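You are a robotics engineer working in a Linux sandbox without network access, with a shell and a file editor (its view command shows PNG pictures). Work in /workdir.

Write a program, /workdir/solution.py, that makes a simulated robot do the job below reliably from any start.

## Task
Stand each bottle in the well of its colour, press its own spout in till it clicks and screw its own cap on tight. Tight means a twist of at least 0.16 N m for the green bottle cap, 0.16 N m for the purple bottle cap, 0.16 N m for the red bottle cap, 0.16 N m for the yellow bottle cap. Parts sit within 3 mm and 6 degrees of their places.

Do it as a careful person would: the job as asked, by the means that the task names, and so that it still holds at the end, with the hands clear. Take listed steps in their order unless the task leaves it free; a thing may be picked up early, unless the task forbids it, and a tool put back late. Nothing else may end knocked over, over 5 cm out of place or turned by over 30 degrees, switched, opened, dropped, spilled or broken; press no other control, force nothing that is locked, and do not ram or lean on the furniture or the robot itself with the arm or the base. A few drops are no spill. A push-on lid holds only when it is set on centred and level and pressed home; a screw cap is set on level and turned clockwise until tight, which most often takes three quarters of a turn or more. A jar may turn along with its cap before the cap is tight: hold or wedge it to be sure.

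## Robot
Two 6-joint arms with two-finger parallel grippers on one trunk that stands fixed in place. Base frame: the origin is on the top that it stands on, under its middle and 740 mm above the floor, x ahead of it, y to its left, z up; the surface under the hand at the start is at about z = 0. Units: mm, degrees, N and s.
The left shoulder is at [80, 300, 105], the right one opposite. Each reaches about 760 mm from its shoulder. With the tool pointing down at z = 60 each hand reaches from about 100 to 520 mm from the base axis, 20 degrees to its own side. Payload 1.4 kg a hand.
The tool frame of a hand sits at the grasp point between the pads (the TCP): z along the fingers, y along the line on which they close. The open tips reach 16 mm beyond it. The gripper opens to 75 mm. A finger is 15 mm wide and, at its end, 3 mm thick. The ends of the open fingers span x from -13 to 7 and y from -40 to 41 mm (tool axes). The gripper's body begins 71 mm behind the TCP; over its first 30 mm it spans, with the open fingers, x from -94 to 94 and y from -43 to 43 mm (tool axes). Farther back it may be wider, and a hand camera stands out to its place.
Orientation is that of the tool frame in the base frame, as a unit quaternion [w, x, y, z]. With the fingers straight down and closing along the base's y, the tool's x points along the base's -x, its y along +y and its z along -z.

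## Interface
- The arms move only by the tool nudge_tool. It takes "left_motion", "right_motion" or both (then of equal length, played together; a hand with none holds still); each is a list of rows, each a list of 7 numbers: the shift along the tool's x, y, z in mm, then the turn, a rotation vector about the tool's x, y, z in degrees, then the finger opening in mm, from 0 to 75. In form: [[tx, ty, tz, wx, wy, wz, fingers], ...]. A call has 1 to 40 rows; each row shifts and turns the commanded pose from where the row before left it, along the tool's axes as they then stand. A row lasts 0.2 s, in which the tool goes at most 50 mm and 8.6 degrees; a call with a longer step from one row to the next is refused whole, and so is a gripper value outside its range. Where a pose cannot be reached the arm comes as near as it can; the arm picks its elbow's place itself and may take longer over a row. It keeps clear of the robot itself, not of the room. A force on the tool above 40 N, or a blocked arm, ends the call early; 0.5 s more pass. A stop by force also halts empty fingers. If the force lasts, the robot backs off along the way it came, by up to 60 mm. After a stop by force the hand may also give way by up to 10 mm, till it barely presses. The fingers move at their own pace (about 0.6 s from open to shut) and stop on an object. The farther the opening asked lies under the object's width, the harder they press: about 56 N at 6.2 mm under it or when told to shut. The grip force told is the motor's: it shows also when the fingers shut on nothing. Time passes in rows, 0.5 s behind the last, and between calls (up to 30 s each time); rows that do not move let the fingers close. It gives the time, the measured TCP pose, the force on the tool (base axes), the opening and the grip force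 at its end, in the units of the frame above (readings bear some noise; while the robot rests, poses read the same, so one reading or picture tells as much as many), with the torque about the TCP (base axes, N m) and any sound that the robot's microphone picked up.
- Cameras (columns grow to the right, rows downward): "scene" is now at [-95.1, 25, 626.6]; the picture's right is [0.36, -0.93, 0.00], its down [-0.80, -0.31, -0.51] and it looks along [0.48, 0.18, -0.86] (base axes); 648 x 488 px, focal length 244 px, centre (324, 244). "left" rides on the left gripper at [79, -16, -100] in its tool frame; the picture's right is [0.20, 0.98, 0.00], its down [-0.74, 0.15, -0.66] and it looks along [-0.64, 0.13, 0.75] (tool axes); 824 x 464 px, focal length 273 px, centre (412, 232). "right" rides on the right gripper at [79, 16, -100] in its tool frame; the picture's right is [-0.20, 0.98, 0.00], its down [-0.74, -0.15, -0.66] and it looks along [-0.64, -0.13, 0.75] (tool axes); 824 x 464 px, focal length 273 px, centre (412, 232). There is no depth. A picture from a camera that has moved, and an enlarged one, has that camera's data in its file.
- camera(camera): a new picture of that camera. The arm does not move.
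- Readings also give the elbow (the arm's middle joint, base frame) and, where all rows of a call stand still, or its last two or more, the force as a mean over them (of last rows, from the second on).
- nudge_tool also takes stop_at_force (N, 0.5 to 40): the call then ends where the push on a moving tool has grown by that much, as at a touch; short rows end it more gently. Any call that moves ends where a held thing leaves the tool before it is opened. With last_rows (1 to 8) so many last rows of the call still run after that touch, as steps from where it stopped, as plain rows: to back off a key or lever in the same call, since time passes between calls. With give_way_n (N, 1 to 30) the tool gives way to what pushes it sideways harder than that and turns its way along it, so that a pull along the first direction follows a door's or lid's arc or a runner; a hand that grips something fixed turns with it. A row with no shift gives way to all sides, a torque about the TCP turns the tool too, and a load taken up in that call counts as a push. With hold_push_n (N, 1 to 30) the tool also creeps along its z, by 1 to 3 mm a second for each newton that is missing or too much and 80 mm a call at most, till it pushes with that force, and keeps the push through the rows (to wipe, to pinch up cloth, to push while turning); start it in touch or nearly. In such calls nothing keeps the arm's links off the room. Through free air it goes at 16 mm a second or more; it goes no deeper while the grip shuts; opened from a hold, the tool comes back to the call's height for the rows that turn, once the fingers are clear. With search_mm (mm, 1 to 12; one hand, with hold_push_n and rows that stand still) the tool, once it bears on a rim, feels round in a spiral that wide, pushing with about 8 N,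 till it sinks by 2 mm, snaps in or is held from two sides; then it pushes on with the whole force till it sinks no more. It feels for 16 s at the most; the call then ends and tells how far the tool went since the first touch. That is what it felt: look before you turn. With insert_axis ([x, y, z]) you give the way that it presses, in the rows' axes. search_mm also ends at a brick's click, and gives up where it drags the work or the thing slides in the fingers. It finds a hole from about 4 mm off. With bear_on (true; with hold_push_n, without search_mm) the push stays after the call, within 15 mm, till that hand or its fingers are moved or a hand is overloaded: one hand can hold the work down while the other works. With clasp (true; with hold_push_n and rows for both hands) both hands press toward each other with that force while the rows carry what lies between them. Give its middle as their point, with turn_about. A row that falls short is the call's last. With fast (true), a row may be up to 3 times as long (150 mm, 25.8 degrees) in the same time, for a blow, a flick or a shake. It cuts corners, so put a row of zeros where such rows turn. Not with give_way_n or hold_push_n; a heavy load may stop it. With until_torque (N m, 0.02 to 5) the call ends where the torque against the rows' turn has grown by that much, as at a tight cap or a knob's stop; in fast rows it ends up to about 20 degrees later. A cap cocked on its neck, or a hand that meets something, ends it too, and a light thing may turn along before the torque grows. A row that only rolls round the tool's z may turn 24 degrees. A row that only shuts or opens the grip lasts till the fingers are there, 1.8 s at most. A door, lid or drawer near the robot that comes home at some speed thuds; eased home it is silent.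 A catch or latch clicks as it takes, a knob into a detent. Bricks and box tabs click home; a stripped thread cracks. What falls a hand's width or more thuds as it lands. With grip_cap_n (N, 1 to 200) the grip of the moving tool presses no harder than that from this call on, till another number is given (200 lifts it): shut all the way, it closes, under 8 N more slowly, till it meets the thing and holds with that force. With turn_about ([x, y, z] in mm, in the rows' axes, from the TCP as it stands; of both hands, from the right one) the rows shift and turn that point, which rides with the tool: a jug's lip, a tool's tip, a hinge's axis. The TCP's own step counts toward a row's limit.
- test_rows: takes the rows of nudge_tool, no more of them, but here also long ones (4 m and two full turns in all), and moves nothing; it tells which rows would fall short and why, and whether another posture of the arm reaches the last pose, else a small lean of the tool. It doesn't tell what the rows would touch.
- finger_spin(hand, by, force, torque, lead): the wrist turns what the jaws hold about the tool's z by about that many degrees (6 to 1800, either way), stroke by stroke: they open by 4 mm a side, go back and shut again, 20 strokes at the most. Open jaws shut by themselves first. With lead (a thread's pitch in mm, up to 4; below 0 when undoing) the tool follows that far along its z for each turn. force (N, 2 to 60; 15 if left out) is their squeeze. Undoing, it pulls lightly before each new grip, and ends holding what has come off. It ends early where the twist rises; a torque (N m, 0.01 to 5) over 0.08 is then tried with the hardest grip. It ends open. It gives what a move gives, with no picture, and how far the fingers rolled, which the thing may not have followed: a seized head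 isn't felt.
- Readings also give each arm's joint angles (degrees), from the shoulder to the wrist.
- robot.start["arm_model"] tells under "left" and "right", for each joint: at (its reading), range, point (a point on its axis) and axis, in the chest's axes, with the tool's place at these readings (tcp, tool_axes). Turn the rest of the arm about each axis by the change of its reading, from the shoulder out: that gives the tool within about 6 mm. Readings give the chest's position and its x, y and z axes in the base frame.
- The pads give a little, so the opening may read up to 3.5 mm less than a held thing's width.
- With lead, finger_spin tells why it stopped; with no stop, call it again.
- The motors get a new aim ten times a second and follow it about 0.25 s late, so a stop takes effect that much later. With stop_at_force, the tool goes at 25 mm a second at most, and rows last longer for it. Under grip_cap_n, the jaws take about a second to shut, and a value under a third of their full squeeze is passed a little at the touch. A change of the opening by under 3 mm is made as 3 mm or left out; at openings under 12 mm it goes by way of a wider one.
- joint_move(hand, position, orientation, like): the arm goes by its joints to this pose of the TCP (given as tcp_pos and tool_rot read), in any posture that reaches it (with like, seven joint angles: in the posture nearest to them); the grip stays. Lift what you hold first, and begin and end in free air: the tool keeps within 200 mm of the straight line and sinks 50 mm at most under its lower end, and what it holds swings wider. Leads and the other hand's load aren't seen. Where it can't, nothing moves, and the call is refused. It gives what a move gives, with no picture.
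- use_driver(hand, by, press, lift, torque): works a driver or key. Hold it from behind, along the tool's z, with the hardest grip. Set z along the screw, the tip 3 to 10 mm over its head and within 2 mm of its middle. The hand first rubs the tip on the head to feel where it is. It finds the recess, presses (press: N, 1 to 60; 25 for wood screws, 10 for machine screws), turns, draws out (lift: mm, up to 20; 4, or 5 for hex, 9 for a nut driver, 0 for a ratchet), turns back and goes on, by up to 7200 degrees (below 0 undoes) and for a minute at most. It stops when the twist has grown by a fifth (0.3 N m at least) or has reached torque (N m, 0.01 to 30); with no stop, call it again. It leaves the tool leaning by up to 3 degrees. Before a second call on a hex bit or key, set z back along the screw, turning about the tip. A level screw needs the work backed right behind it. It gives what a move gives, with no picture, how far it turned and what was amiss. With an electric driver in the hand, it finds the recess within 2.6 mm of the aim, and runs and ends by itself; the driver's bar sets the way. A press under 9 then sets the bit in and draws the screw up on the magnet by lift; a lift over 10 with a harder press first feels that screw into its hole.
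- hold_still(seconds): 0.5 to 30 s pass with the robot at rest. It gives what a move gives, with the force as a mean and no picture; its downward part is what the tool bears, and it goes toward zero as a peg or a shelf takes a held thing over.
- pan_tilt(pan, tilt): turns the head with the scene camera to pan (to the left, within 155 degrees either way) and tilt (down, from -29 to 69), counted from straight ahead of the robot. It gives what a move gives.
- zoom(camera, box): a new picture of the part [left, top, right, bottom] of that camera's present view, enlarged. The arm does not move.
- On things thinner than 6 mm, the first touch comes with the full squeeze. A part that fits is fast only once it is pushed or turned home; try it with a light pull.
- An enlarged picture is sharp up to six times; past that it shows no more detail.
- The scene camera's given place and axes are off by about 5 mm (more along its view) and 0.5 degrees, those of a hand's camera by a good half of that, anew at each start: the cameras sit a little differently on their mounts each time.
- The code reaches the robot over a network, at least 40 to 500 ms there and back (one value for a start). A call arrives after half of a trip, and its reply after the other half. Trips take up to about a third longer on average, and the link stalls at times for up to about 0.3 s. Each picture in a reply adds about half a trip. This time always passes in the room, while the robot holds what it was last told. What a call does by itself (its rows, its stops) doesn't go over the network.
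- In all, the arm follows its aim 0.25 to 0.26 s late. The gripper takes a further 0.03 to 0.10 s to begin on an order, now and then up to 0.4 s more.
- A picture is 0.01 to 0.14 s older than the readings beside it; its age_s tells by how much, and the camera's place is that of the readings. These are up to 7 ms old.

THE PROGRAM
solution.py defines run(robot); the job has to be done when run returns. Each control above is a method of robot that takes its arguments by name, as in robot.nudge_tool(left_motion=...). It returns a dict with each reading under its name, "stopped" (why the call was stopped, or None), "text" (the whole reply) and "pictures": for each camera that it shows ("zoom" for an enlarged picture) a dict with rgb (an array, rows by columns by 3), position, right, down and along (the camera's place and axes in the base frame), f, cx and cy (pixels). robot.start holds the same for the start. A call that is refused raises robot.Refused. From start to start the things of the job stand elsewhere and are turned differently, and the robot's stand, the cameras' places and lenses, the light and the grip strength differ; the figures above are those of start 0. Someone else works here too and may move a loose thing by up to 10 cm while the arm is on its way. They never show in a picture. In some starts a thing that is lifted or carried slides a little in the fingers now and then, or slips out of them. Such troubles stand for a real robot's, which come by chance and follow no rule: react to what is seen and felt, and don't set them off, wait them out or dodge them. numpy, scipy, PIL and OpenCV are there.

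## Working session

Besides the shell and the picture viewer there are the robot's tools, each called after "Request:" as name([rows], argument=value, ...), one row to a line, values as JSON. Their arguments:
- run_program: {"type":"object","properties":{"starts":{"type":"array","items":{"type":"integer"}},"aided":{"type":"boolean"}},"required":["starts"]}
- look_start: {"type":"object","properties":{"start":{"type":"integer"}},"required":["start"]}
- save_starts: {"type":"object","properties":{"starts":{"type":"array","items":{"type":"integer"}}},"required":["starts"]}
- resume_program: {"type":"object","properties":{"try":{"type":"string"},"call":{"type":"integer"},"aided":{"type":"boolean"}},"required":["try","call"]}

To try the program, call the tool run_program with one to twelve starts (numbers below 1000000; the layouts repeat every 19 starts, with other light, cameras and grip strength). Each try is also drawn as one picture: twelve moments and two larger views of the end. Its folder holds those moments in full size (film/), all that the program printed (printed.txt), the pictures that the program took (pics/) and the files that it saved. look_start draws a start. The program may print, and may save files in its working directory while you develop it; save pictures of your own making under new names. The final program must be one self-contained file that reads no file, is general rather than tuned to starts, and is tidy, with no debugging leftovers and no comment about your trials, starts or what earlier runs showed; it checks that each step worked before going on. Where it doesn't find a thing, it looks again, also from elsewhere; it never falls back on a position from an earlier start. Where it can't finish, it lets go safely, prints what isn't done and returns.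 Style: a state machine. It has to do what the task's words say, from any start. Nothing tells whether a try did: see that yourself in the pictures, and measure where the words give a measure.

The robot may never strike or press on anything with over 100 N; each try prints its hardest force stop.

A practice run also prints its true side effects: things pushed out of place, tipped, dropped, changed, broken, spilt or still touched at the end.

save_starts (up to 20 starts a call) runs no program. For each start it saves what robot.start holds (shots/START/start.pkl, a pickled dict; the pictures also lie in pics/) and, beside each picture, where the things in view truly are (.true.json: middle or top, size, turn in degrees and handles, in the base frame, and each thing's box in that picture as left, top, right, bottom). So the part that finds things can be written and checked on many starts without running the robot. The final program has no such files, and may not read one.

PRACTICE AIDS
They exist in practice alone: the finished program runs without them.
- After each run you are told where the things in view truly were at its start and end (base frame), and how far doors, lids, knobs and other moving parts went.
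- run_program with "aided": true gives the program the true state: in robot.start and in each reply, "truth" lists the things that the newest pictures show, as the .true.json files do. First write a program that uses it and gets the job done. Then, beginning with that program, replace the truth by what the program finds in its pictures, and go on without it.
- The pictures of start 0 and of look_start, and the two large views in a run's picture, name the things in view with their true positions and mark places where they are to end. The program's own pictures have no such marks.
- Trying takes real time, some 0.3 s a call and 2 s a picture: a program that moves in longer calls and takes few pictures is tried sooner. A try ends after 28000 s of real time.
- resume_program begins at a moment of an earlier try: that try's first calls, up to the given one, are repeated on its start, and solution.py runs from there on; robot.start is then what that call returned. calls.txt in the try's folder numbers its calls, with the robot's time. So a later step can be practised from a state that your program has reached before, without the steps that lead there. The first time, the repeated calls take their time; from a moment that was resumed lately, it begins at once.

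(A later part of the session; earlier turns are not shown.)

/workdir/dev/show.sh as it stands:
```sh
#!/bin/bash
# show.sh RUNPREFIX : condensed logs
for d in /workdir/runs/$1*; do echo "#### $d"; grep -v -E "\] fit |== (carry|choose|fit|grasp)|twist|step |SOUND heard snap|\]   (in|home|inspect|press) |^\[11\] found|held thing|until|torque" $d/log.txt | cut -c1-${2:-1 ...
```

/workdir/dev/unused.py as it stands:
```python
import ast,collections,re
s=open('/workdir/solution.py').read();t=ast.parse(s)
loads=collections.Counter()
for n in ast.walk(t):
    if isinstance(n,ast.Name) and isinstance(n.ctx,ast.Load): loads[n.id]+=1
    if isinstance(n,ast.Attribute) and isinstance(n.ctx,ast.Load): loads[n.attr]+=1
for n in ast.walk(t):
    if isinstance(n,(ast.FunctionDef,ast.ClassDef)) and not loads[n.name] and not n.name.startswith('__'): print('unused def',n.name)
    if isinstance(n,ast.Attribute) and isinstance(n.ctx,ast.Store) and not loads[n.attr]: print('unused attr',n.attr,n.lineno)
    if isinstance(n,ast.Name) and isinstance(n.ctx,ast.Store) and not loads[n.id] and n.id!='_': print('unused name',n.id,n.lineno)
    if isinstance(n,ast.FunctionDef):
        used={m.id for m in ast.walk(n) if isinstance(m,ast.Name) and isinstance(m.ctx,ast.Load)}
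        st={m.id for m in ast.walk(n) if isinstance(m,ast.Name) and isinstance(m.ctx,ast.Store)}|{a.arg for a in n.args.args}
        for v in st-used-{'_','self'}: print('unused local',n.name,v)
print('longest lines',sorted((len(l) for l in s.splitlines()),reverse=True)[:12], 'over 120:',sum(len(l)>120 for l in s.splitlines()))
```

```bash
cd /workdir; rm -rf dev/src_081; cp -r src dev/src_081; cp solution.py dev/sol_081_dev.py; sh dev/show.sh 081 150 | head -70; python build.py final; python dev/unused.py; wc -l solution.py; grep -n "print(" solution.py; grep -n "^import\|^from\|open(\|pickle\|truth" solution.py
```

```text
#### /workdir/runs/081_start230
[0] == fold t=0 cpu=1
[2] == survey t=9 cpu=1
[12] == calibrate t=0 cpu=10
[30] == calibrate t=0 cpu=25
[45] == approach green bottle left  cost 2.1 w36 o50.0 pitch 60 t=0 cpu=42
[85] == approach purple bottle right  cost 2.2 w36 o50.0 pitch 70 t=0 cpu=51
[107] == recover t=249 cpu=52
[110] found purple bottle [209.7  95.2  18. ] tilt 90 ev 0.00
[113] == approach red bottle right  cost 2.8 w36 o50.0 pitch 70 t=0 cpu=55
[157] == approach yellow bottle right  cost 2.9 w36 o50.0 pitch 80 t=0 cpu=60
[203] == approach purple bottle right stage cost 9.2 w36 o50.0 pitch 90 t=0 cpu=66
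[227] == recover t=438 cpu=68
[230] found purple bottle [225.9  74.2  18. ] tilt 90 ev 0.00
[233] == approach purple bottle left stage cost 8.0 w36 o50.0 pitch 40 t=0 cpu=72
[256] == lay_down t=495 cpu=74
[268] == approach purple bottle right  cost 2.2 w36 o50.0 pitch 70 t=0 cpu=78
[316] == approach green spout right  cost 7.4 w20.4 o34.4 pitch 60 t=0 cpu=83
[358] == press t=0 cpu=85
[374] == approach yellow spout right  cost 7.5 w20.4 o34.4 pitch 60 t=0 cpu=88
[410]   wiggled [-1.  -0.1  2.7] [-0.7, 0.3, -0.2]
[415] == press t=0 cpu=89
[435] == approach purple spout right  cost 8.1 w20.4 o34.4 pitch 40 t=0 cpu=92
[441] changed purple spout [ 684.3 -330.6   10.2] [ 628.6 -326.5   10.2] dot 1.0 ev 0.00
[473]   wiggled [1.1 0.7 1. ] [-1.0, 0.7, 0.6]
[478] == press t=0 cpu=94
[498] == approach red spout right stage cost 12.6 w20.4 o34.4 pitch 38 t=0 cpu=100
[525] == lay_down t=940 cpu=103
[534] == approach red spout left  cost 4.8 w20.4 o34.4 pitch 70 t=0 cpu=104
[572] == press t=0 cpu=106
[593] == approach green cap right  cost 8.0 w32 o46.0 pitch 70 t=0 cpu=115
[624]   wiggled [-0.1 -2.2 12.3] [0.0, 0.7, 0.6]
[626]   wiggled [ 0.4 -0.6  1.7] [1.8, -0.2, 0.2]
[631] == screw t=0 cpu=117
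[686] == approach purple cap right stage cost 8.2 w32 o46.0 pitch 90 t=0 cpu=124
[711] == lay_down t=1347 cpu=128
[724] == approach purple cap left  cost 2.9 w32 o46.0 pitch 60 t=0 cpu=129
[774] == screw t=0 cpu=131
[828] == approach red cap right stage cost 11.0 w44 o58.0 pitch 45 t=0 cpu=143
[849] == lay_down t=1668 cpu=147
[863] == approach red cap right  cost 2.8 w32 o46.0 pitch 60 t=0 cpu=148
[909] == screw t=0 cpu=150
[962] == approach yellow cap right stage cost 14.4 w32 o46.0 pitch 34 t=0 cpu=154
[988] == recover t=1963 cpu=157
[991] found yellow cap [ 649.8 -565.3   22. ] tilt 180 ev 1.15
[994] == approach yellow cap right stage cost 8.2 w32 o46.0 pitch 40 t=0 cpu=160
[1017] == lay_down t=2022 cpu=163
[1027] == approach yellow cap right  cost 2.7 w32 o46.0 pitch 60 t=0 cpu=164
[1069] == screw t=0 cpu=167
[1127] == report t=2265 cpu=168
[1127] All bottles are in their wells, spouts in and caps tight.
#### /workdir/runs/081_start240
[0] == fold t=0 cpu=1
[2] == survey t=8 cpu=1
[12] == calibrate t=0 cpu=10
[28] == calibrate t=0 cpu=22
[44] == approach yellow bottle left  cost 2.0 w36 o50.0 pitch 70 t=0 cpu=37
[92] == approach red bottle left  cost 2.2 w36 o50.0 pitch 70 t=0 cpu=40
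[140] == approach green bottle left  cost 2.7 w36 o50.0 pitch 50 t=0 cpu=44
[188] == approach purple bottle left  cost 2.8 w36 o50.0 pitch 50 t=0 cpu=47
[234]   wiggled [ 1.9 -0.2 18.2] [-1.1, -0.3, -2.3]
[242] == approach purple spout right  cost 4.2 w20.4 o34.4 pitch 70 t=0 cpu=50
[282]   wiggled [-1.3 -0.5  3.3] [-0.1, 0.1, 0.0]
[287] == press t=0 cpu=52
[307] == approach green spout right  cost 4.6 w20.4 o34.4 pitch 70 t=0 cpu=54
[345] == press t=0 cpu=56
[366] == approach yellow spout left  cost 4.8 w20.4 o34.4 pitch 80 t=0 cpu=58
[401]   wiggled [-0.5  1.  -0.6] [-0.4, -1.1, 0.6]
[406] == press t=0 cpu=59
[427] == approach red spout left  cost 7.6 w20.4 o34.4 pitch 80 t=0 cpu=61
longest lines [120, 120, 120, 120, 120, 119, 119, 119, 119, 118, 118, 118] over 120: 0
2100 solution.py
1598:            print(f'{state.__name__}: {trouble}')
2096:        print('Not done: ' + ', '.join(left) if left else 'All bottles are in their wells, spouts in and caps tight.')
6:from itertools import permutations
8:import cv2
9:import numpy as np
10:from scipy.sparse.csgraph import dijkstra
11:from scipy.spatial.transform import Rotation
```

View /workdir/runs/081_start230/film.png

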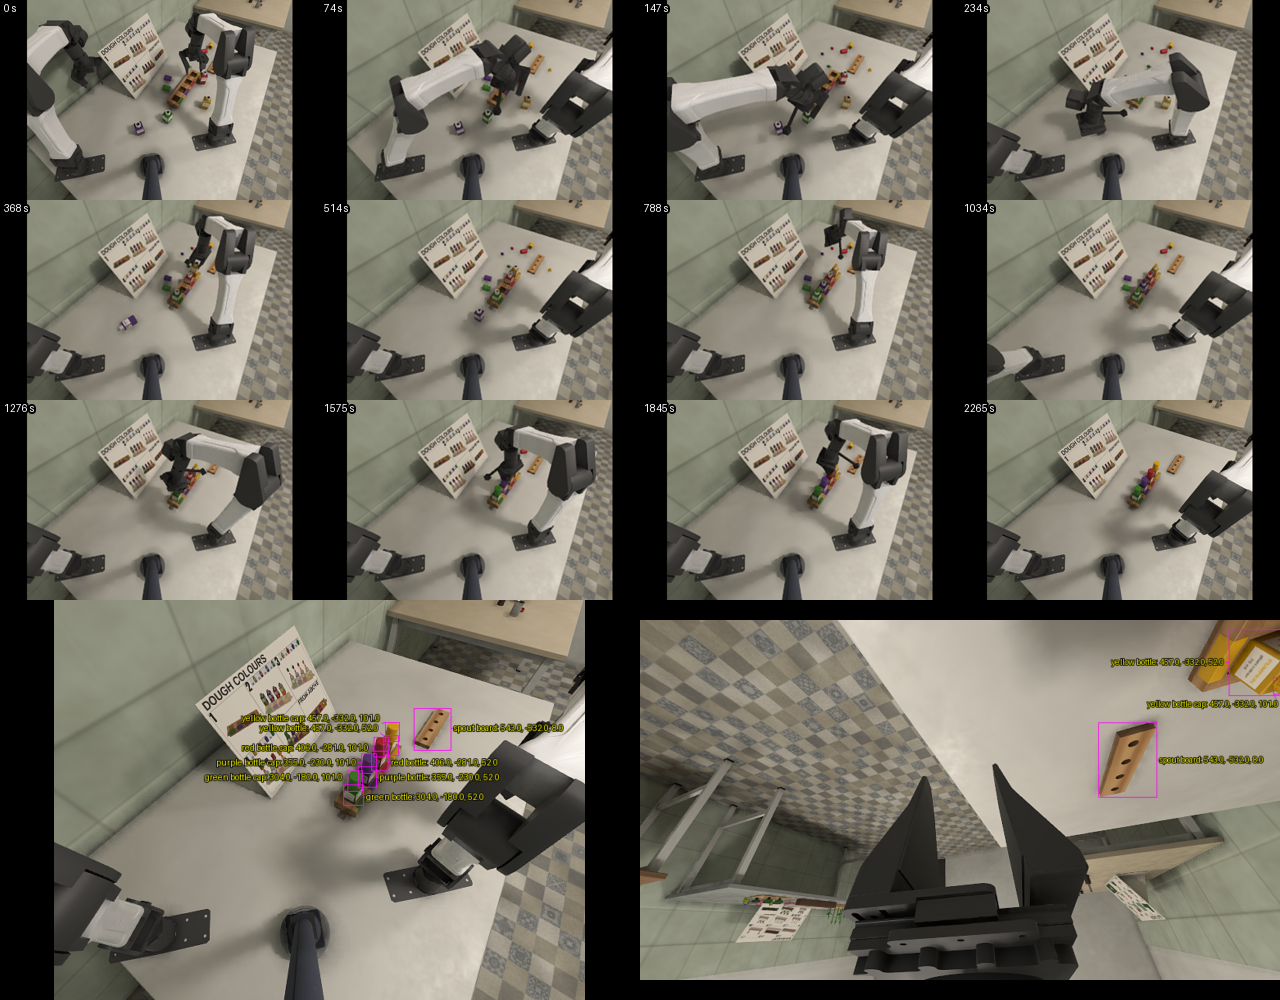

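```bash
cd /workdir; sed -n 1,575p solution.py | cut -c1-125 | head -c 29500
```

```text
"""Stands four bottles in their wells, presses their spouts in and screws their caps on.

Lengths are in mm, angles in degrees. Poses are 4 x 4 matrices, and most functions take
whole stacks of them.
"""
from itertools import permutations

import cv2
import numpy as np
from scipy.sparse.csgraph import dijkstra
from scipy.spatial.transform import Rotation

RNG = np.random.default_rng(0)


class Trouble(Exception):
    """A step did not work out."""


# ---------------------------------------------------------------- poses and kinematics

X, Y, Z = range(3)


def shift(x=0.0, y=0.0, z=0.0):
    xyz = np.stack(np.broadcast_arrays(x, y, z), -1)
    pose = np.tile(np.eye(4), xyz.shape[:-1] + (1, 1))
    pose[..., :3, 3] = xyz
    return pose


def turn(axis, degrees):
    angle = np.radians(degrees)
    i, j = (axis + 1) % 3, (axis + 2) % 3
    pose = np.tile(np.eye(4), np.shape(angle) + (1, 1))
    pose[..., i, i] = pose[..., j, j] = np.cos(angle)
    pose[..., j, i], pose[..., i, j] = np.sin(angle), -np.sin(angle)
    return pose


def make_pose(rotation, position):
    pose = shift(*np.transpose(position))
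    pose[..., :3, :3] = rotation.as_matrix()
    return pose


def twist(step):
    """The pose for a shift and a rotation vector."""
    return make_pose(Rotation.from_rotvec(step[..., 3:], degrees=True), step[..., :3])


def untwist(pose):
    rotation = Rotation.from_matrix(pose[..., :3, :3]).as_rotvec(degrees=True)
    return np.concatenate([pose[..., :3, 3], rotation], -1)


def nudged(pose, step, pivot):
    """The pose after a step in the axes of its parent frame, turning about the pivot."""
    return shift(*pivot) @ twist(step) @ shift(*-pivot) @ pose


def inv(pose):
    return np.linalg.inv(pose)


def apply(pose, points):
    points = np.asarray(points, float)
    moved = np.atleast_2d(points) @ np.swapaxes(pose[..., :3, :3], -1, -2) + pose[..., None, :3, 3]
    return moved[..., 0, :] if points.ndim == 1 else moved


def norm(vectors):
    return np.linalg.norm(vectors, axis=-1)


def tilt(pose):
    """The angle between a pose's z and the vertical."""
    return np.degrees(np.arccos(np.clip(pose[..., 2, 2], -1, 1)))


def grid(*axes):
    """All combinations of the given values, one to a row."""
    return np.stack(np.meshgrid(*axes, indexing='ij'), -1).reshape(-1, len(axes)).astype(float)


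def chain(q):
    """The frames of upper arm, forearm, wrist and tool in an arm's own frame."""
    q = np.moveaxis(np.asarray(q, float), -1, 0)
    upper = turn(Z, q[0]) @ shift(20) @ turn(Y, q[1])
    fore = upper @ shift(z=264) @ turn(Y, q[2])
    wrist = fore @ shift(245, 0, 60) @ turn(Y, q[3])
    tool = wrist @ shift(74) @ turn(Z, q[4]) @ turn(X, q[5]) @ shift(166.3, 0, -44) @ turn(Y, 90)
    return upper, fore, wrist, tool


def solve_chain(tool):
    """The joint angles for a tool pose in an arm's own frame; where it is too far, the elbow is straight."""
    x, y, z = np.moveaxis(apply(tool, [-44, 0, -166.3]), -1, 0)
    swing = np.degrees(np.arctan2(y, x))
    hand = turn(Z, -swing) @ tool @ turn(Y, -90)
    pitch = np.arctan2(-hand[..., 2, 0], hand[..., 0, 0])
    out, up = np.hypot(x, y) - 20 - 74 * np.cos(pitch), z + 74 * np.sin(pitch)
    span, fore = np.hypot(out, up), np.hypot(245, 60)
    span = np.clip(span, 264 - fore + 1, 264 + fore - 1e-3)
    shoulder = np.arctan2(out, up) - np.arccos((264**2 + span**2 - fore**2) / (2 * 264 * span))
    elbow = np.arccos((span**2 - 264**2 - fore**2) / (2 * 264 * fore)) - np.arctan2(245, 60)
    return np.degrees(np.stack([
        np.radians(swing), shoulder, elbow, pitch - shoulder - elbow,
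        np.arcsin(np.clip(hand[..., 1, 0], -1, 1)), np.arctan2(-hand[..., 1, 2], hand[..., 1, 1])], -1))


# ---------------------------------------------------------------- the things of the job

COLOURS = {'green': 1, 'purple': 2, 'red': 4, 'yellow': 8}      # bits of a picture's labels
PAINT, WOOD, DARK, PLAIN = 15, 16, 32, 64

RACK_TOP, WELL_FLOOR, WELL_X = 31.5, 8.0, (108.0, 36.0, -36.0, -108.0)
NECK_TOP, PLUG_LENGTH = 88.0, 9.7
RESTS_AT = {'bottle': 0.0, 'spout': 80.0, 'cap': 80.0}          # above the bottle's base, when just set on
ENDS_AT = {'bottle': 0.0, 'spout': 78.3, 'cap': 71.0}           # and when pressed or screwed home
WAY_IN = {'bottle': 23.5, 'spout': 8.0, 'cap': 31.0}            # from first touch to the rest
HOME = {'bottle': 12.0, 'spout': 4.0, 'cap': 4.0}               # this near its rest it has found its way in
PITCH = 3.0                                                     # of the caps' thread
MOST_TRIES = 12                                                 # for each part
TABLE = np.array([680, 430])                                    # how far it runs from the rack's middle
WALL = 465.0                                                    # no wall is nearer behind the rack
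SHEET = turn(X, 62)                                             # the leaflet leans back


def prism(half_x, half_y, corner, low, high, taper=1.0):
    """The vertices of an upright prism with rounded corners; all corner, it is a cylinder."""
    angle = (np.arange(48) + 0.5) * np.pi / 24
    around = np.column_stack([np.cos(angle), np.sin(angle)])
    ring = np.sign(around) * [half_x - corner, half_y - corner] + corner * around
    return np.vstack([np.insert(ring, 2, low, 1), np.insert(ring * taper, 2, high, 1)])


def rod(radius, low, high, top_radius=None):
    return prism(radius, radius, radius, low, high, (top_radius or radius) / radius)


def probes(points, bits=0, normal=(0, 0, 0)):
    """Points that show these labels (0: the thing's own colour) when they face a camera."""
    return np.array([[*point, *normal, bits] for point in points], float)


def solid(half_x, half_y, low, high, corner=0.0, at=np.eye(4)):
    return at @ shift(z=(low + high) / 2), (half_x, half_y, (high - low) / 2), corner


class Shape:
    """Convex pieces that give the outline, probes to search with, and solids to keep off.

    A part's origin is the middle of its lower end, as it is when fitted. Its rests are the poses
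    in which it can stand or lie on the table, leaning as given; the usual one comes first.
    """

    def __init__(self, pieces, probe_list, solids, height=0.0, radius=0.0, leans=(), blinds=()):
        self.pieces, self.probes, self.solids = pieces, np.vstack(probe_list), solids
        self.height, self.radius, self.blinds = height, radius, blinds
        self.middle = np.array([0, 0, height / 2])
        poses = turn(Y, leans) @ shift(z=-height / 2)
        self.rests = [shift(z=-apply(pose, np.vstack(pieces))[:, Z].min()) @ pose for pose in poses]


def bottle_shape():
    marks = [probes([[0, 0, 86], [0, 0, 80]], PLAIN | DARK)]
    for side in turn(Z, [0, 90, 180, 270]):
        marks += [probes(apply(side, grid([18], [-15, 0, 15], [3, 14, 26, 65])), 0, side[:3, 0]),
                  probes(apply(side, grid([18], [-11, 11], [35])), PLAIN | DARK, side[:3, 0]),
                  probes(apply(side, grid([16], [-15, -8, 0, 8, 15], [69.5])), 0, side[:3, :3] @ [0.5, 0, 0.7])]
    return Shape([prism(18, 18, 2.4, 0, 69.5)], marks,
                 [solid(18, 18, 0, 70, 2), solid(12, 12, 70, NECK_TOP, 12)], NECK_TOP, 18,
                 (0, 90), blinds=[rod(13, 70, NECK_TOP + 1)])


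def spout_shape():
    pieces = [np.vstack([rod(5.75, 0, 0), rod(6.75, 1, PLUG_LENGTH)]),
              rod(10.2, PLUG_LENGTH, 18.8), rod(5.75, 18.8, 32, 1.8)]
    inner = [rod(5.6, 1.2, 6)[::8], rod(9, 10.8, 17.7)[::6], rod(3.8, 22, 30.5, 1)[::12]]
    return Shape(pieces, [probes(np.vstack(inner))],
                 [solid(7, 7, 0, 10, 7), solid(10.2, 10.2, 10, 19, 10.2), solid(4, 4, 19, 32, 4)],
                 32, 10.3, (90, 0, 122.5, 68.4))


def cap_shape():
    inner = [rod(14.5, 1.5, 42.5)[::6], rod(14.5, 15, 29)[::8], rod(6, 12, 32)[::12]]
    return Shape([np.vstack([rod(15.85, 0, 43), rod(14.85, 44, 44)])], [probes(np.vstack(inner))],
                 [solid(16, 16, 0, 44, 16)], 44, 16, (90, 0))


def rack_shape():
    between = (142, 72, 0, -72, -142)
    top = [probes(grid(np.linspace(-140, 140, 9), [-30], [RACK_TOP]), WOOD),
           probes(grid(between, [-15, 5, 30], [RACK_TOP]), WOOD),
           probes(grid(np.add.outer(WELL_X, [-20, 0, 20]).ravel(), [28], [RACK_TOP]), PAINT)]
    rails = [solid(144.6, 7.4, 0, RACK_TOP, at=shift(y=y)) for y in (-26.3, 26.3)]
    blocks = [solid(17.1, 33, 0, RACK_TOP, at=shift(x)) for x in between[1:-1]]
    ends = [solid(8.8, 33, 0, RACK_TOP, at=shift(x)) for x in (-135.8, 135.8)]
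    return Shape([grid([-144.6, 144.6], [-33.7, 33.7], [0, RACK_TOP])], top,
                 rails + blocks + ends + [solid(168, 14, 0, WELL_FLOOR)], RACK_TOP)


def board_shape():
    top = probes(grid(np.linspace(-96, 96, 7), [-21, 21], [15]), WOOD)
    around = probes(np.vstack([grid([-80, 0, 80], [-40, 40], [15]), grid([-115, 115], [0], [15])]), PLAIN)
    return Shape([grid([-100, 100], [-25, 25], [0, 15])], [top, around], [solid(100, 25, 0, 15)], 15)


def leaflet_shape():
    """The leaflet is known by the three racks drawn on it; its origin is under its front edge."""
    drawn = [np.linspace(start, end, 8) for start, end in (
        ([-181, 209, 0], [-88, 192, 0]), ([-51, 61, 0], [47, 46, 0]), ([85, 64, 0], [183, 64, 0]))]
    blank = [line[::2] + [0, up, 0] for line, up in zip(drawn + drawn[::2], (-20, -21, -18, 20, 18))]
    return Shape([apply(SHEET, grid([-210, 210], [0, 300], [0]))],
                 [probes(apply(SHEET, np.vstack(drawn * 2)), PAINT | WOOD),
                  probes(apply(SHEET, np.vstack(blank)), PLAIN)],
                 [solid(215, 155, -50, 4, at=SHEET @ shift(y=150)), solid(215, 60, 0, 150, at=shift(y=140))])


SHAPES = {'fingers': Shape([], [probes([[0, 0, 0]])], []),
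          'bottle': bottle_shape(), 'spout': spout_shape(), 'cap': cap_shape(),
          'rack': rack_shape(), 'board': board_shape(), 'leaflet': leaflet_shape()}
TAG = grid([-23.8, 23.8], [22.3, 34.1], [10.8, 31.9])


class Thing:
    def __init__(self, kind, colour=None):
        self.kind, self.colour, self.shape = kind, colour, SHAPES[kind]
        self.name = f'{colour} {kind}' if colour else kind
        self.bits = COLOURS.get(colour, WOOD | PAINT if kind == 'leaflet' else WOOD)
        self.tries = self.searches = 0
        self.examined = False                                   # from close above
        self.pose = self.held = None
        self.forget()

    def forget(self):
        self.last_pose = self.pose if self.held is None else None       # where it may still be
        self.faces = [(self.shape.pieces, self.bits)]           # outlines with their labels
        self.blinds = self.shape.blinds                         # pieces that hide these
        self.pose = None                                        # None while it isn't found
        self.held = None                                        # its pose in the tool's frame
        self.seen_from = np.inf                                 # how far off the camera was that placed it
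        self.evidence = 0.0                                     # for which end of a cap is open
        self.placed = False                                     # in its well, or on its bottle
        self.done = False

    @property
    def pending(self):
        return not self.done and self.tries < MOST_TRIES

    @property
    def middle(self):
        return apply(self.pose, self.shape.middle)


# ---------------------------------------------------------------- vision

EDGE_NOISE = 0.2                # of an outline, per stretch of EDGE_STRETCH
EDGE_STRETCH = 8.0
EDGE_CONTRAST = 8.0             # the least step in colour across an edge
FIXED = np.full(6, 1e-3)        # spreads of a pose: three shifts, three turns
ON_TABLE = np.array([20, 20, 0.1, 0.1, 0.1, 20])
CUT_OFF = np.array([20, 20, 0.1, 0.1, 0.1, 0.5])                # seen in part, its turn doesn't show well
SEATED = np.array([0.7, 0.7, 0.2, 0.3, 0.3, 1.5])
ON_BOTTLE = np.array([1, 1, 5, 1, 1, 1e-3])
LEVEL = np.array([20, 20, 1e-3, 1e-3, 1e-3, 20])


def white_of(rgb):
    """The colour cast of a picture, from its bright grey parts."""
    pixels = rgb[::3, ::3].reshape(-1, 3).astype(np.float32) + 1
    high, low = pixels.max(1), pixels.min(1)
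    grey = (high > 0.75 * np.percentile(high, 90)) & (high - low < 0.25 * high) & (high < 250)
    if grey.sum() < 100:
        return np.ones(3)
    return np.median(pixels[grey] / pixels[grey].mean(1, keepdims=True), 0)


def camera_pose(picture):
    axes = np.column_stack([picture['right'], picture['down'], picture['along']])
    return make_pose(Rotation.from_matrix(axes), picture['position'])


def stitch(tiles):
    """Joins enlarged parts of one view into one picture."""
    cx, cy = (max(tile[key] for tile in tiles) for key in ('cx', 'cy'))
    corners = [(round(cy - tile['cy']), round(cx - tile['cx'])) for tile in tiles]
    height, width = tiles[0]['rgb'].shape[:2]
    rgb = np.zeros((*(np.max(corners, 0) + (height, width)), 3), np.uint8)
    for (top, left), tile in zip(corners, tiles):
        rgb[top:top + height, left:left + width] = tile['rgb']
    return dict(tiles[0], rgb=rgb, cx=cx, cy=cy)


def sample(image, pixels, how=cv2.INTER_LINEAR):
    pixels = pixels.astype(np.float32)
    return cv2.remap(image, pixels[..., 0], pixels[..., 1], how, borderMode=cv2.BORDER_REPLICATE)


class View:
    """A picture with its camera's pose and a colour label for each pixel."""

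    def __init__(self, picture, white, pose):
        self.pose, self.f = pose, picture['f']
        self.centre = np.array([picture['cx'], picture['cy']]) - 0.5
        self.size = np.array(picture['rgb'].shape[1::-1])
        self.rgb = cv2.GaussianBlur(picture['rgb'] / np.float32(white), (0, 0), 0.7)
        hue, saturation, value = cv2.split(cv2.cvtColor(self.rgb, cv2.COLOR_RGB2HSV))
        self.labels = np.where(value < 0.45 * np.percentile(value[::4, ::4], 80), DARK, PLAIN).astype(np.uint8)
        for bits, low, high, least in ((WOOD, 18, 40, 0.27), (1, 85, 135, 0.27), (2, 250, 330, 0.18),
                                       (4, 335, 370, 0.22), (8, 35.5, 55, 0.45)):
            self.labels[((hue - low) % 360 < high - low) & (saturation > least)
                        & (saturation * value > 12)] = bits

    def project(self, points):
        """Pixels and depths of points."""
        local = apply(inv(self.pose), points)
        depth = np.maximum(local[..., 2], 1e-3)
        return self.centre + self.f * local[..., :2] / depth[..., None], depth

    def in_front(self, piece):
        """The vertices of that part of a convex piece which is in front of the lens."""
        depth = apply(inv(self.pose), piece)[:, Z] - 10
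        front, behind = np.flatnonzero(depth > 0), np.flatnonzero(depth <= 0)
        shares = depth[front, None] / (depth[front, None] - depth[behind])
        cuts = piece[front, None] + shares[..., None] * (piece[behind] - piece[front, None])
        return np.vstack([piece[front], cuts.reshape(-1, 3)])

    def shows(self, pixels, border=0):
        return ((pixels >= border) & (pixels < self.size - 1 - border)).all(-1)

    def distance(self, thing):
        return norm(thing.middle - self.pose[:3, 3])

    def frames(self, thing):
        """Whether all of the thing is within the picture."""
        return self.shows(self.project(apply(thing.pose, np.vstack(thing.shape.pieces)))[0]).all()

    def cast(self, pixels, height):
        """Where the rays through pixels come down to a height."""
        rays = np.insert((pixels - self.centre) / self.f, 2, 1, 1) @ self.pose[:3, :3].T
        length = (height - self.pose[2, 3]) / np.minimum(rays[:, 2], -1e-3)
        return self.pose[:3, 3] + length[:, None] * rays

    def wipe(self, labels, faces, pose, margin):
        """Takes the labels of some faces out, where these are in the picture."""
        for pieces, bits in faces:
            for piece in pieces:
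                pixels, depth = self.project(self.in_front(apply(pose, piece)))
                if len(pixels):
                    hull = cv2.convexHull(np.round(pixels).astype(np.int32))
                    mask = np.zeros_like(labels)
                    cv2.fillConvexPoly(mask, hull, bits)
                    cv2.polylines(mask, [hull], True, bits, 1 + min(99, int(2 * margin * self.f / depth.mean())))
                    labels &= ~mask


def probe_counts(view, labels, thing, poses):
    """For each pose, how many probes fall on their labels, on bare background, and in sight at all."""
    table = thing.shape.probes
    wanted = np.where(table[:, 6] > 0, table[:, 6], thing.bits).astype(np.uint8)
    pixels, _ = view.project(apply(poses, table[:, :3]))
    eye = apply(inv(poses), view.pose[:3, 3])
    facing = (eye @ table[:, 3:6].T - (table[:, :3] * table[:, 3:6]).sum(1)) / norm(eye)[:, None]
    weights = np.where(table[:, 3:6].any(1), np.maximum(facing - 0.1, 0), 1)
    seen = sample(labels, pixels, cv2.INTER_NEAREST) * view.shows(pixels)
    met = seen & wanted > 0
    return (weights * met).sum(-1), (weights * (~met & (seen == PLAIN))).sum(-1), weights.sum(-1) + 1e-6


def probe_shares(view, labels, thing, pose):
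    (met,), (bare,), (total,) = probe_counts(view, labels, thing, pose[None])
    return met / total, bare / total


def likely_poses(view, labels, thing, rest, pixels, tries, least):
    """Slides and turns the thing, resting as given, to the few places that suit this patch best."""
    table = thing.shape.probes
    anchors = table[table[:, 6] < PLAIN, :3]
    yaw = RNG.uniform(0, 360, tries)
    anchor = apply(turn(Z, yaw) @ rest, RNG.choice(anchors, (tries, 1)))[:, 0]
    places = np.column_stack([(view.cast(RNG.choice(pixels, tries), anchor[:, 2]) - anchor)[:, :2], yaw])

    def poses(places):
        return shift(places[:, 0], places[:, 1]) @ turn(Z, places[:, 2]) @ rest

    def score(places):
        met, bare, total = probe_counts(view, labels, thing, poses(places))
        return (met - bare / 2) / (np.percentile(total, 90) + 1e-6)

    size = np.ptp(anchors, axis=0).max()
    scores = score(places)
    sector = (yaw // 45).astype(int)
    places = places[[np.where(sector == i, scores, -9).argmax() for i in range(8)]]
    for scale in (1, 0.7, 0.5, 0.35, 0.25):
        steps = RNG.normal(size=(len(places), 60, 3)) * [size**0.5, size**0.5, 110 / size**0.5] * scale * 0.7
        steps[:, 0] = 0
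        tried = places[:, None] + steps
        scores = score(tried.reshape(-1, 3)).reshape(len(places), -1)
        places = tried[np.arange(len(places)), scores.argmax(1)]
    scores = scores.max(1)
    return [poses(places)[i] for i in np.argsort(-scores)[:4] if scores[i] > max(least, scores.max() - 0.15)]


def likely_step(view, things, covariance):
    """The step of the camera, within its doubt, that brings the things' probes onto their labels."""
    root, best = np.linalg.cholesky(covariance), np.zeros(6)
    for scale in (1.3, 0.6, 0.4, 0.25, 0.15):
        tried = best + scale * RNG.normal(size=(800, 6))
        moves = inv(nudged(np.eye(4), tried @ root.T, view.pose[:3, 3]))
        costs = 0.15 * norm(tried)**2
        for thing in things:
            met, bare, _ = probe_counts(view, view.labels, thing, moves @ thing.pose)
            costs += (bare - met) * (0.3 if thing.colour else 1)
        best = tried[np.argsort(costs)[:6]].mean(0)
    return root @ best


def blobs(view, labels, bits, least_area):
    """The pixels of each patch of these labels that is large enough, in mm^2 on the table."""
    _, index, stats, middles = cv2.connectedComponentsWithStats((labels & bits > 0).astype(np.uint8))
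    spots = view.cast(np.nan_to_num(middles), 15)
    area = stats[:, 4] * (view.project(spots)[1] / view.f)**2
    for i in 1 + np.flatnonzero(((area > least_area) & (stats[:, 4] > 20) & (norm(spots) < 1200))[1:]):
        left, top, width, height = stats[i, :4]
        yield np.argwhere(index[top:top + height, left:left + width] == i)[:, ::-1] + [left, top]


def covered(view, thing, pose, pixels):
    """The share of these pixels that the thing would cover."""
    mask = np.full_like(view.labels, thing.bits)
    view.wipe(mask, thing.faces, pose, 1)
    return (mask[pixels[:, 1], pixels[:, 0]] == 0).mean()


def outline(view, pieces, blinds=()):
    """Points on the outline of convex pieces, with the outward direction in the picture."""
    hulls = []
    for piece in [*pieces, *blinds]:
        piece = view.in_front(piece)
        if len(piece):
            pixels = view.project(piece)[0]
            order = cv2.convexHull(pixels.astype(np.float32), returnPoints=False).ravel()
            sides = np.roll(pixels[order], -1, 0) - pixels[order]
            hulls.append((piece[order], pixels[order], sides[:, ::-1] * [1, -1] / (norm(sides)[:, None] + 1e-9)))
    points, normals = [np.zeros((0, 3))], [np.zeros((0, 2))]
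    for corners, _, outward in hulls[:max(0, len(hulls) - len(blinds))]:
        sides = np.roll(corners, -1, 0) - corners
        ends = np.cumsum(norm(sides))
        along = np.arange(0.5, ends[-1], 1.0)
        i = np.searchsorted(ends, along)
        on = corners[i] + sides[i] * (1 - (ends[i] - along) / norm(sides)[i])[:, None]
        pixels = view.project(on)[0]
        free = view.shows(pixels, 4)
        for other, other_pixels, other_outward in hulls:
            if other is not corners:
                free &= ((pixels + outward[i]) @ other_outward.T - (other_pixels * other_outward).sum(1)).max(1) > 0.5
        points.append(on[free])
        normals.append(outward[i][free])
    return np.vstack(points), np.vstack(normals)


def find_edges(view, bits, pixels, normals, reach):
    """How far out along each normal the labels end, in pixels; NaN where no clear edge is near."""
    rows = np.arange(len(pixels))
    steps = np.arange(-np.ceil(reach) - 2, np.ceil(reach) + 3)
    labels = sample(view.labels, pixels[:, None] + steps[:, None] * normals[:, None], cv2.INTER_NEAREST)
    inside = labels & bits > 0
    ends = inside[:, :-3] & inside[:, 1:-2] & ~inside[:, 2:-1] & ~inside[:, 3:] & (labels[:, 3:] > 0)
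    nearest = np.where(ends, np.abs(steps[1:-2] + 0.5), np.inf).argmin(1)
    coarse = steps[nearest + 1] + 0.5
    fine = np.arange(-3.5, 3.6, 0.5)
    line = pixels[:, None] + (coarse[:, None] + fine)[..., None] * normals[:, None]
    colours = sum(sample(view.rgb, line + aside * normals[:, None, ::-1] * [1, -1]) for aside in (-1, 0, 1))
    slope = norm(colours[:, 2:] - colours[:, :-2])
    peak = slope[:, 1:-1].argmax(1) + 1
    before, top, after = (slope[rows, peak + i] for i in (-1, 0, 1))
    vertex = np.clip(0.5 * (before - after) / np.minimum(before - 2 * top + after, -1e-6), -1, 1)
    clear = ends[rows, nearest] & (norm(colours[:, 0] - colours[:, -1]) > 3 * EDGE_CONTRAST)
    return np.where(clear, coarse + fine[peak + 1] + 0.5 * vertex, np.nan)


def outline_misses(view, thing, pose, reach):
    """Outline points, the way outward at each, the gap to the edge, and whether nothing hides it."""
    found = [np.zeros((0, 8))]
    for pieces, bits in thing.faces:
        points, normals = outline(view, [apply(pose, piece) for piece in pieces],
                                  [apply(pose, piece) for piece in thing.blinds])
        if len(points):
            pixels, depth = view.project(points)
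            gaps = find_edges(view, bits, pixels, normals, 1 + reach * view.f / np.median(depth))
            lean = -(normals * (pixels - view.centre)).sum(1) / view.f
            ways = np.column_stack([normals, lean]) @ view.pose[:3, :3].T
            within = sample(view.labels, (pixels - 2 * normals)[None], cv2.INTER_NEAREST)[0]
            found.append(np.column_stack([points, ways, gaps * depth / view.f, within & (bits | PLAIN) > 0]))
    found = np.vstack(found)
    return found[:, :3], found[:, 3:6], found[:, 6], found[:, 7]


class Fit:
    """Moves a camera and things, each within its spread, till outlines lie on the picture's edges.

    `poses` and `agreement` (the share of the outline that was met) follow the order of
    `guesses`, which are (thing, pose, spread); `step` and `covariance` are the camera's.
    """

    def __init__(self, view, guesses, camera_covariance=np.diag(FIXED**2), reaches=(5, 3, 2, 1, 1),
                 first=np.zeros(6)):
        start = view.pose
        self.poses = [pose for _, pose, _ in guesses]
        pivots = [start[:3, 3]] + [apply(pose, thing.shape.middle) for thing, pose, _ in guesses]
        prior = np.diag(np.concatenate([np.zeros(6)] + [spread**-2.0 for _, _, spread in guesses]))
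        prior[:6, :6] = inv(camera_covariance)
        steps = np.append(first, np.zeros(len(prior) - 6))
        view.pose = nudged(start, first, pivots[0])
        for reach in reaches:
            rows, gaps, self.agreement = [np.zeros((0, len(prior)))], [[]], []
            for i, (thing, _, _) in enumerate(guesses, 1):
                points, ways, gap, in_sight = outline_misses(view, thing, self.poses[i - 1], reach)
                row = np.zeros((len(gap), len(prior)))
                for k, sign in ((0, -1), (i, 1)):
                    lever = points - pivots[k] - steps[6 * k:6 * k + 3]
                    row[:, 6 * k:6 * k + 6] = sign * np.hstack([ways, np.radians(np.cross(lever, ways))])
                slack = 0.5 + 0.5 * view.project(pivots[i])[1] / view.f
                met = np.nansum(np.exp(-0.5 * (gap / slack)**2))
                self.agreement.append(met / max((0.5 + 0.5 * in_sight).sum(), 50))
                rows.append(row[np.isfinite(gap)])
                gaps.append(gap[np.isfinite(gap)])
            rows, gaps, change = np.vstack(rows), np.concatenate(gaps), np.zeros(len(prior))
            for tolerance in reach * np.array([1, 0.5, 0.3, 0.3]):
                weights = 1 / (1 + ((gaps - rows @ change) / tolerance)**2)**2
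                weights /= EDGE_STRETCH * max(EDGE_NOISE, reach / 8)**2
                information = prior + rows.T @ (weights[:, None] * rows)
                change = np.linalg.solve(information, rows.T @ (weights * gaps) - prior @ steps)
            steps += change
            view.pose, *self.poses = (nudged(pose, step, pivot) for pose, step, pivot in zip(
                [start] + [pose for _, pose, _ in guesses], steps.reshape(-1, 6), pivots))
        self.step, self.covariance = steps[:6], inv(information)[:6, :6]
        self.camera, view.pose = view.pose, start


def rib_contrast(view, cap, pose):
    """Above 0 if the cap's ribs are at the end that this pose takes for the open one."""
    eye = apply(inv(pose), view.pose[:3, 3])
    angle = np.arctan2(eye[1], eye[0]) + np.radians(np.arange(-51, 52, 1.5))
    roughness = []
    for heights in (np.arange(3, 19), np.arange(26, 42)):
        points = np.column_stack([np.tile(16 * np.cos(angle), 16), np.tile(16 * np.sin(angle), 16),
                                  np.repeat(heights, len(angle))])
        pixels = view.project(apply(pose, points))[0].reshape(16, -1, 2)
        own = (sample(view.labels, pixels, cv2.INTER_NEAREST) == cap.bits) & view.shows(pixels)
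        lines = sample(view.rgb, pixels).sum(2).reshape(2, 8, -1).mean(1)
        own = own.reshape(2, 8, -1).all(1)
        bends = np.abs(lines[:, :-8] - 2 * lines[:, 4:-4] + lines[:, 8:])[own[:, :-8] & own[:, 4:-4] & own[:, 8:]]
        if len(bends) < 30:
            return 0.0
        roughness.append(np.percentile(bends, 60) + 1)
    return np.log(roughness[0] / roughness[1])


def take_picture(robot, camera, pose, points=None, margin=0.0):
    """A camera's whole picture, or the part that shows the points with a margin, enlarged."""
    if points is None:
        return robot.camera(camera=camera)['pictures'][camera]
    whole = robot.start['pictures'][camera]
    size = np.array(whole['rgb'].shape[1::-1])
    local = apply(inv(pose), np.atleast_2d(points))
    depth = np.maximum(local[:, 2:], 30)
    low, high = (np.clip(size / 2 + whole['f'] * (local[:, :2] + way) / depth, 0, size) for way in (-margin, margin))
    low, high = low.min(0), high.max(0)
    half = size / 2 * np.clip(((high - low) / size).max(), 1 / 6, 1)
    middle = np.clip((low + high) / 2, half, size - half)
    box = [round(edge) for edge in (*(middle - half), *(middle + half))]
    return robot.zoom(camera=camera, box=box)['pictures']['zoom']
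```

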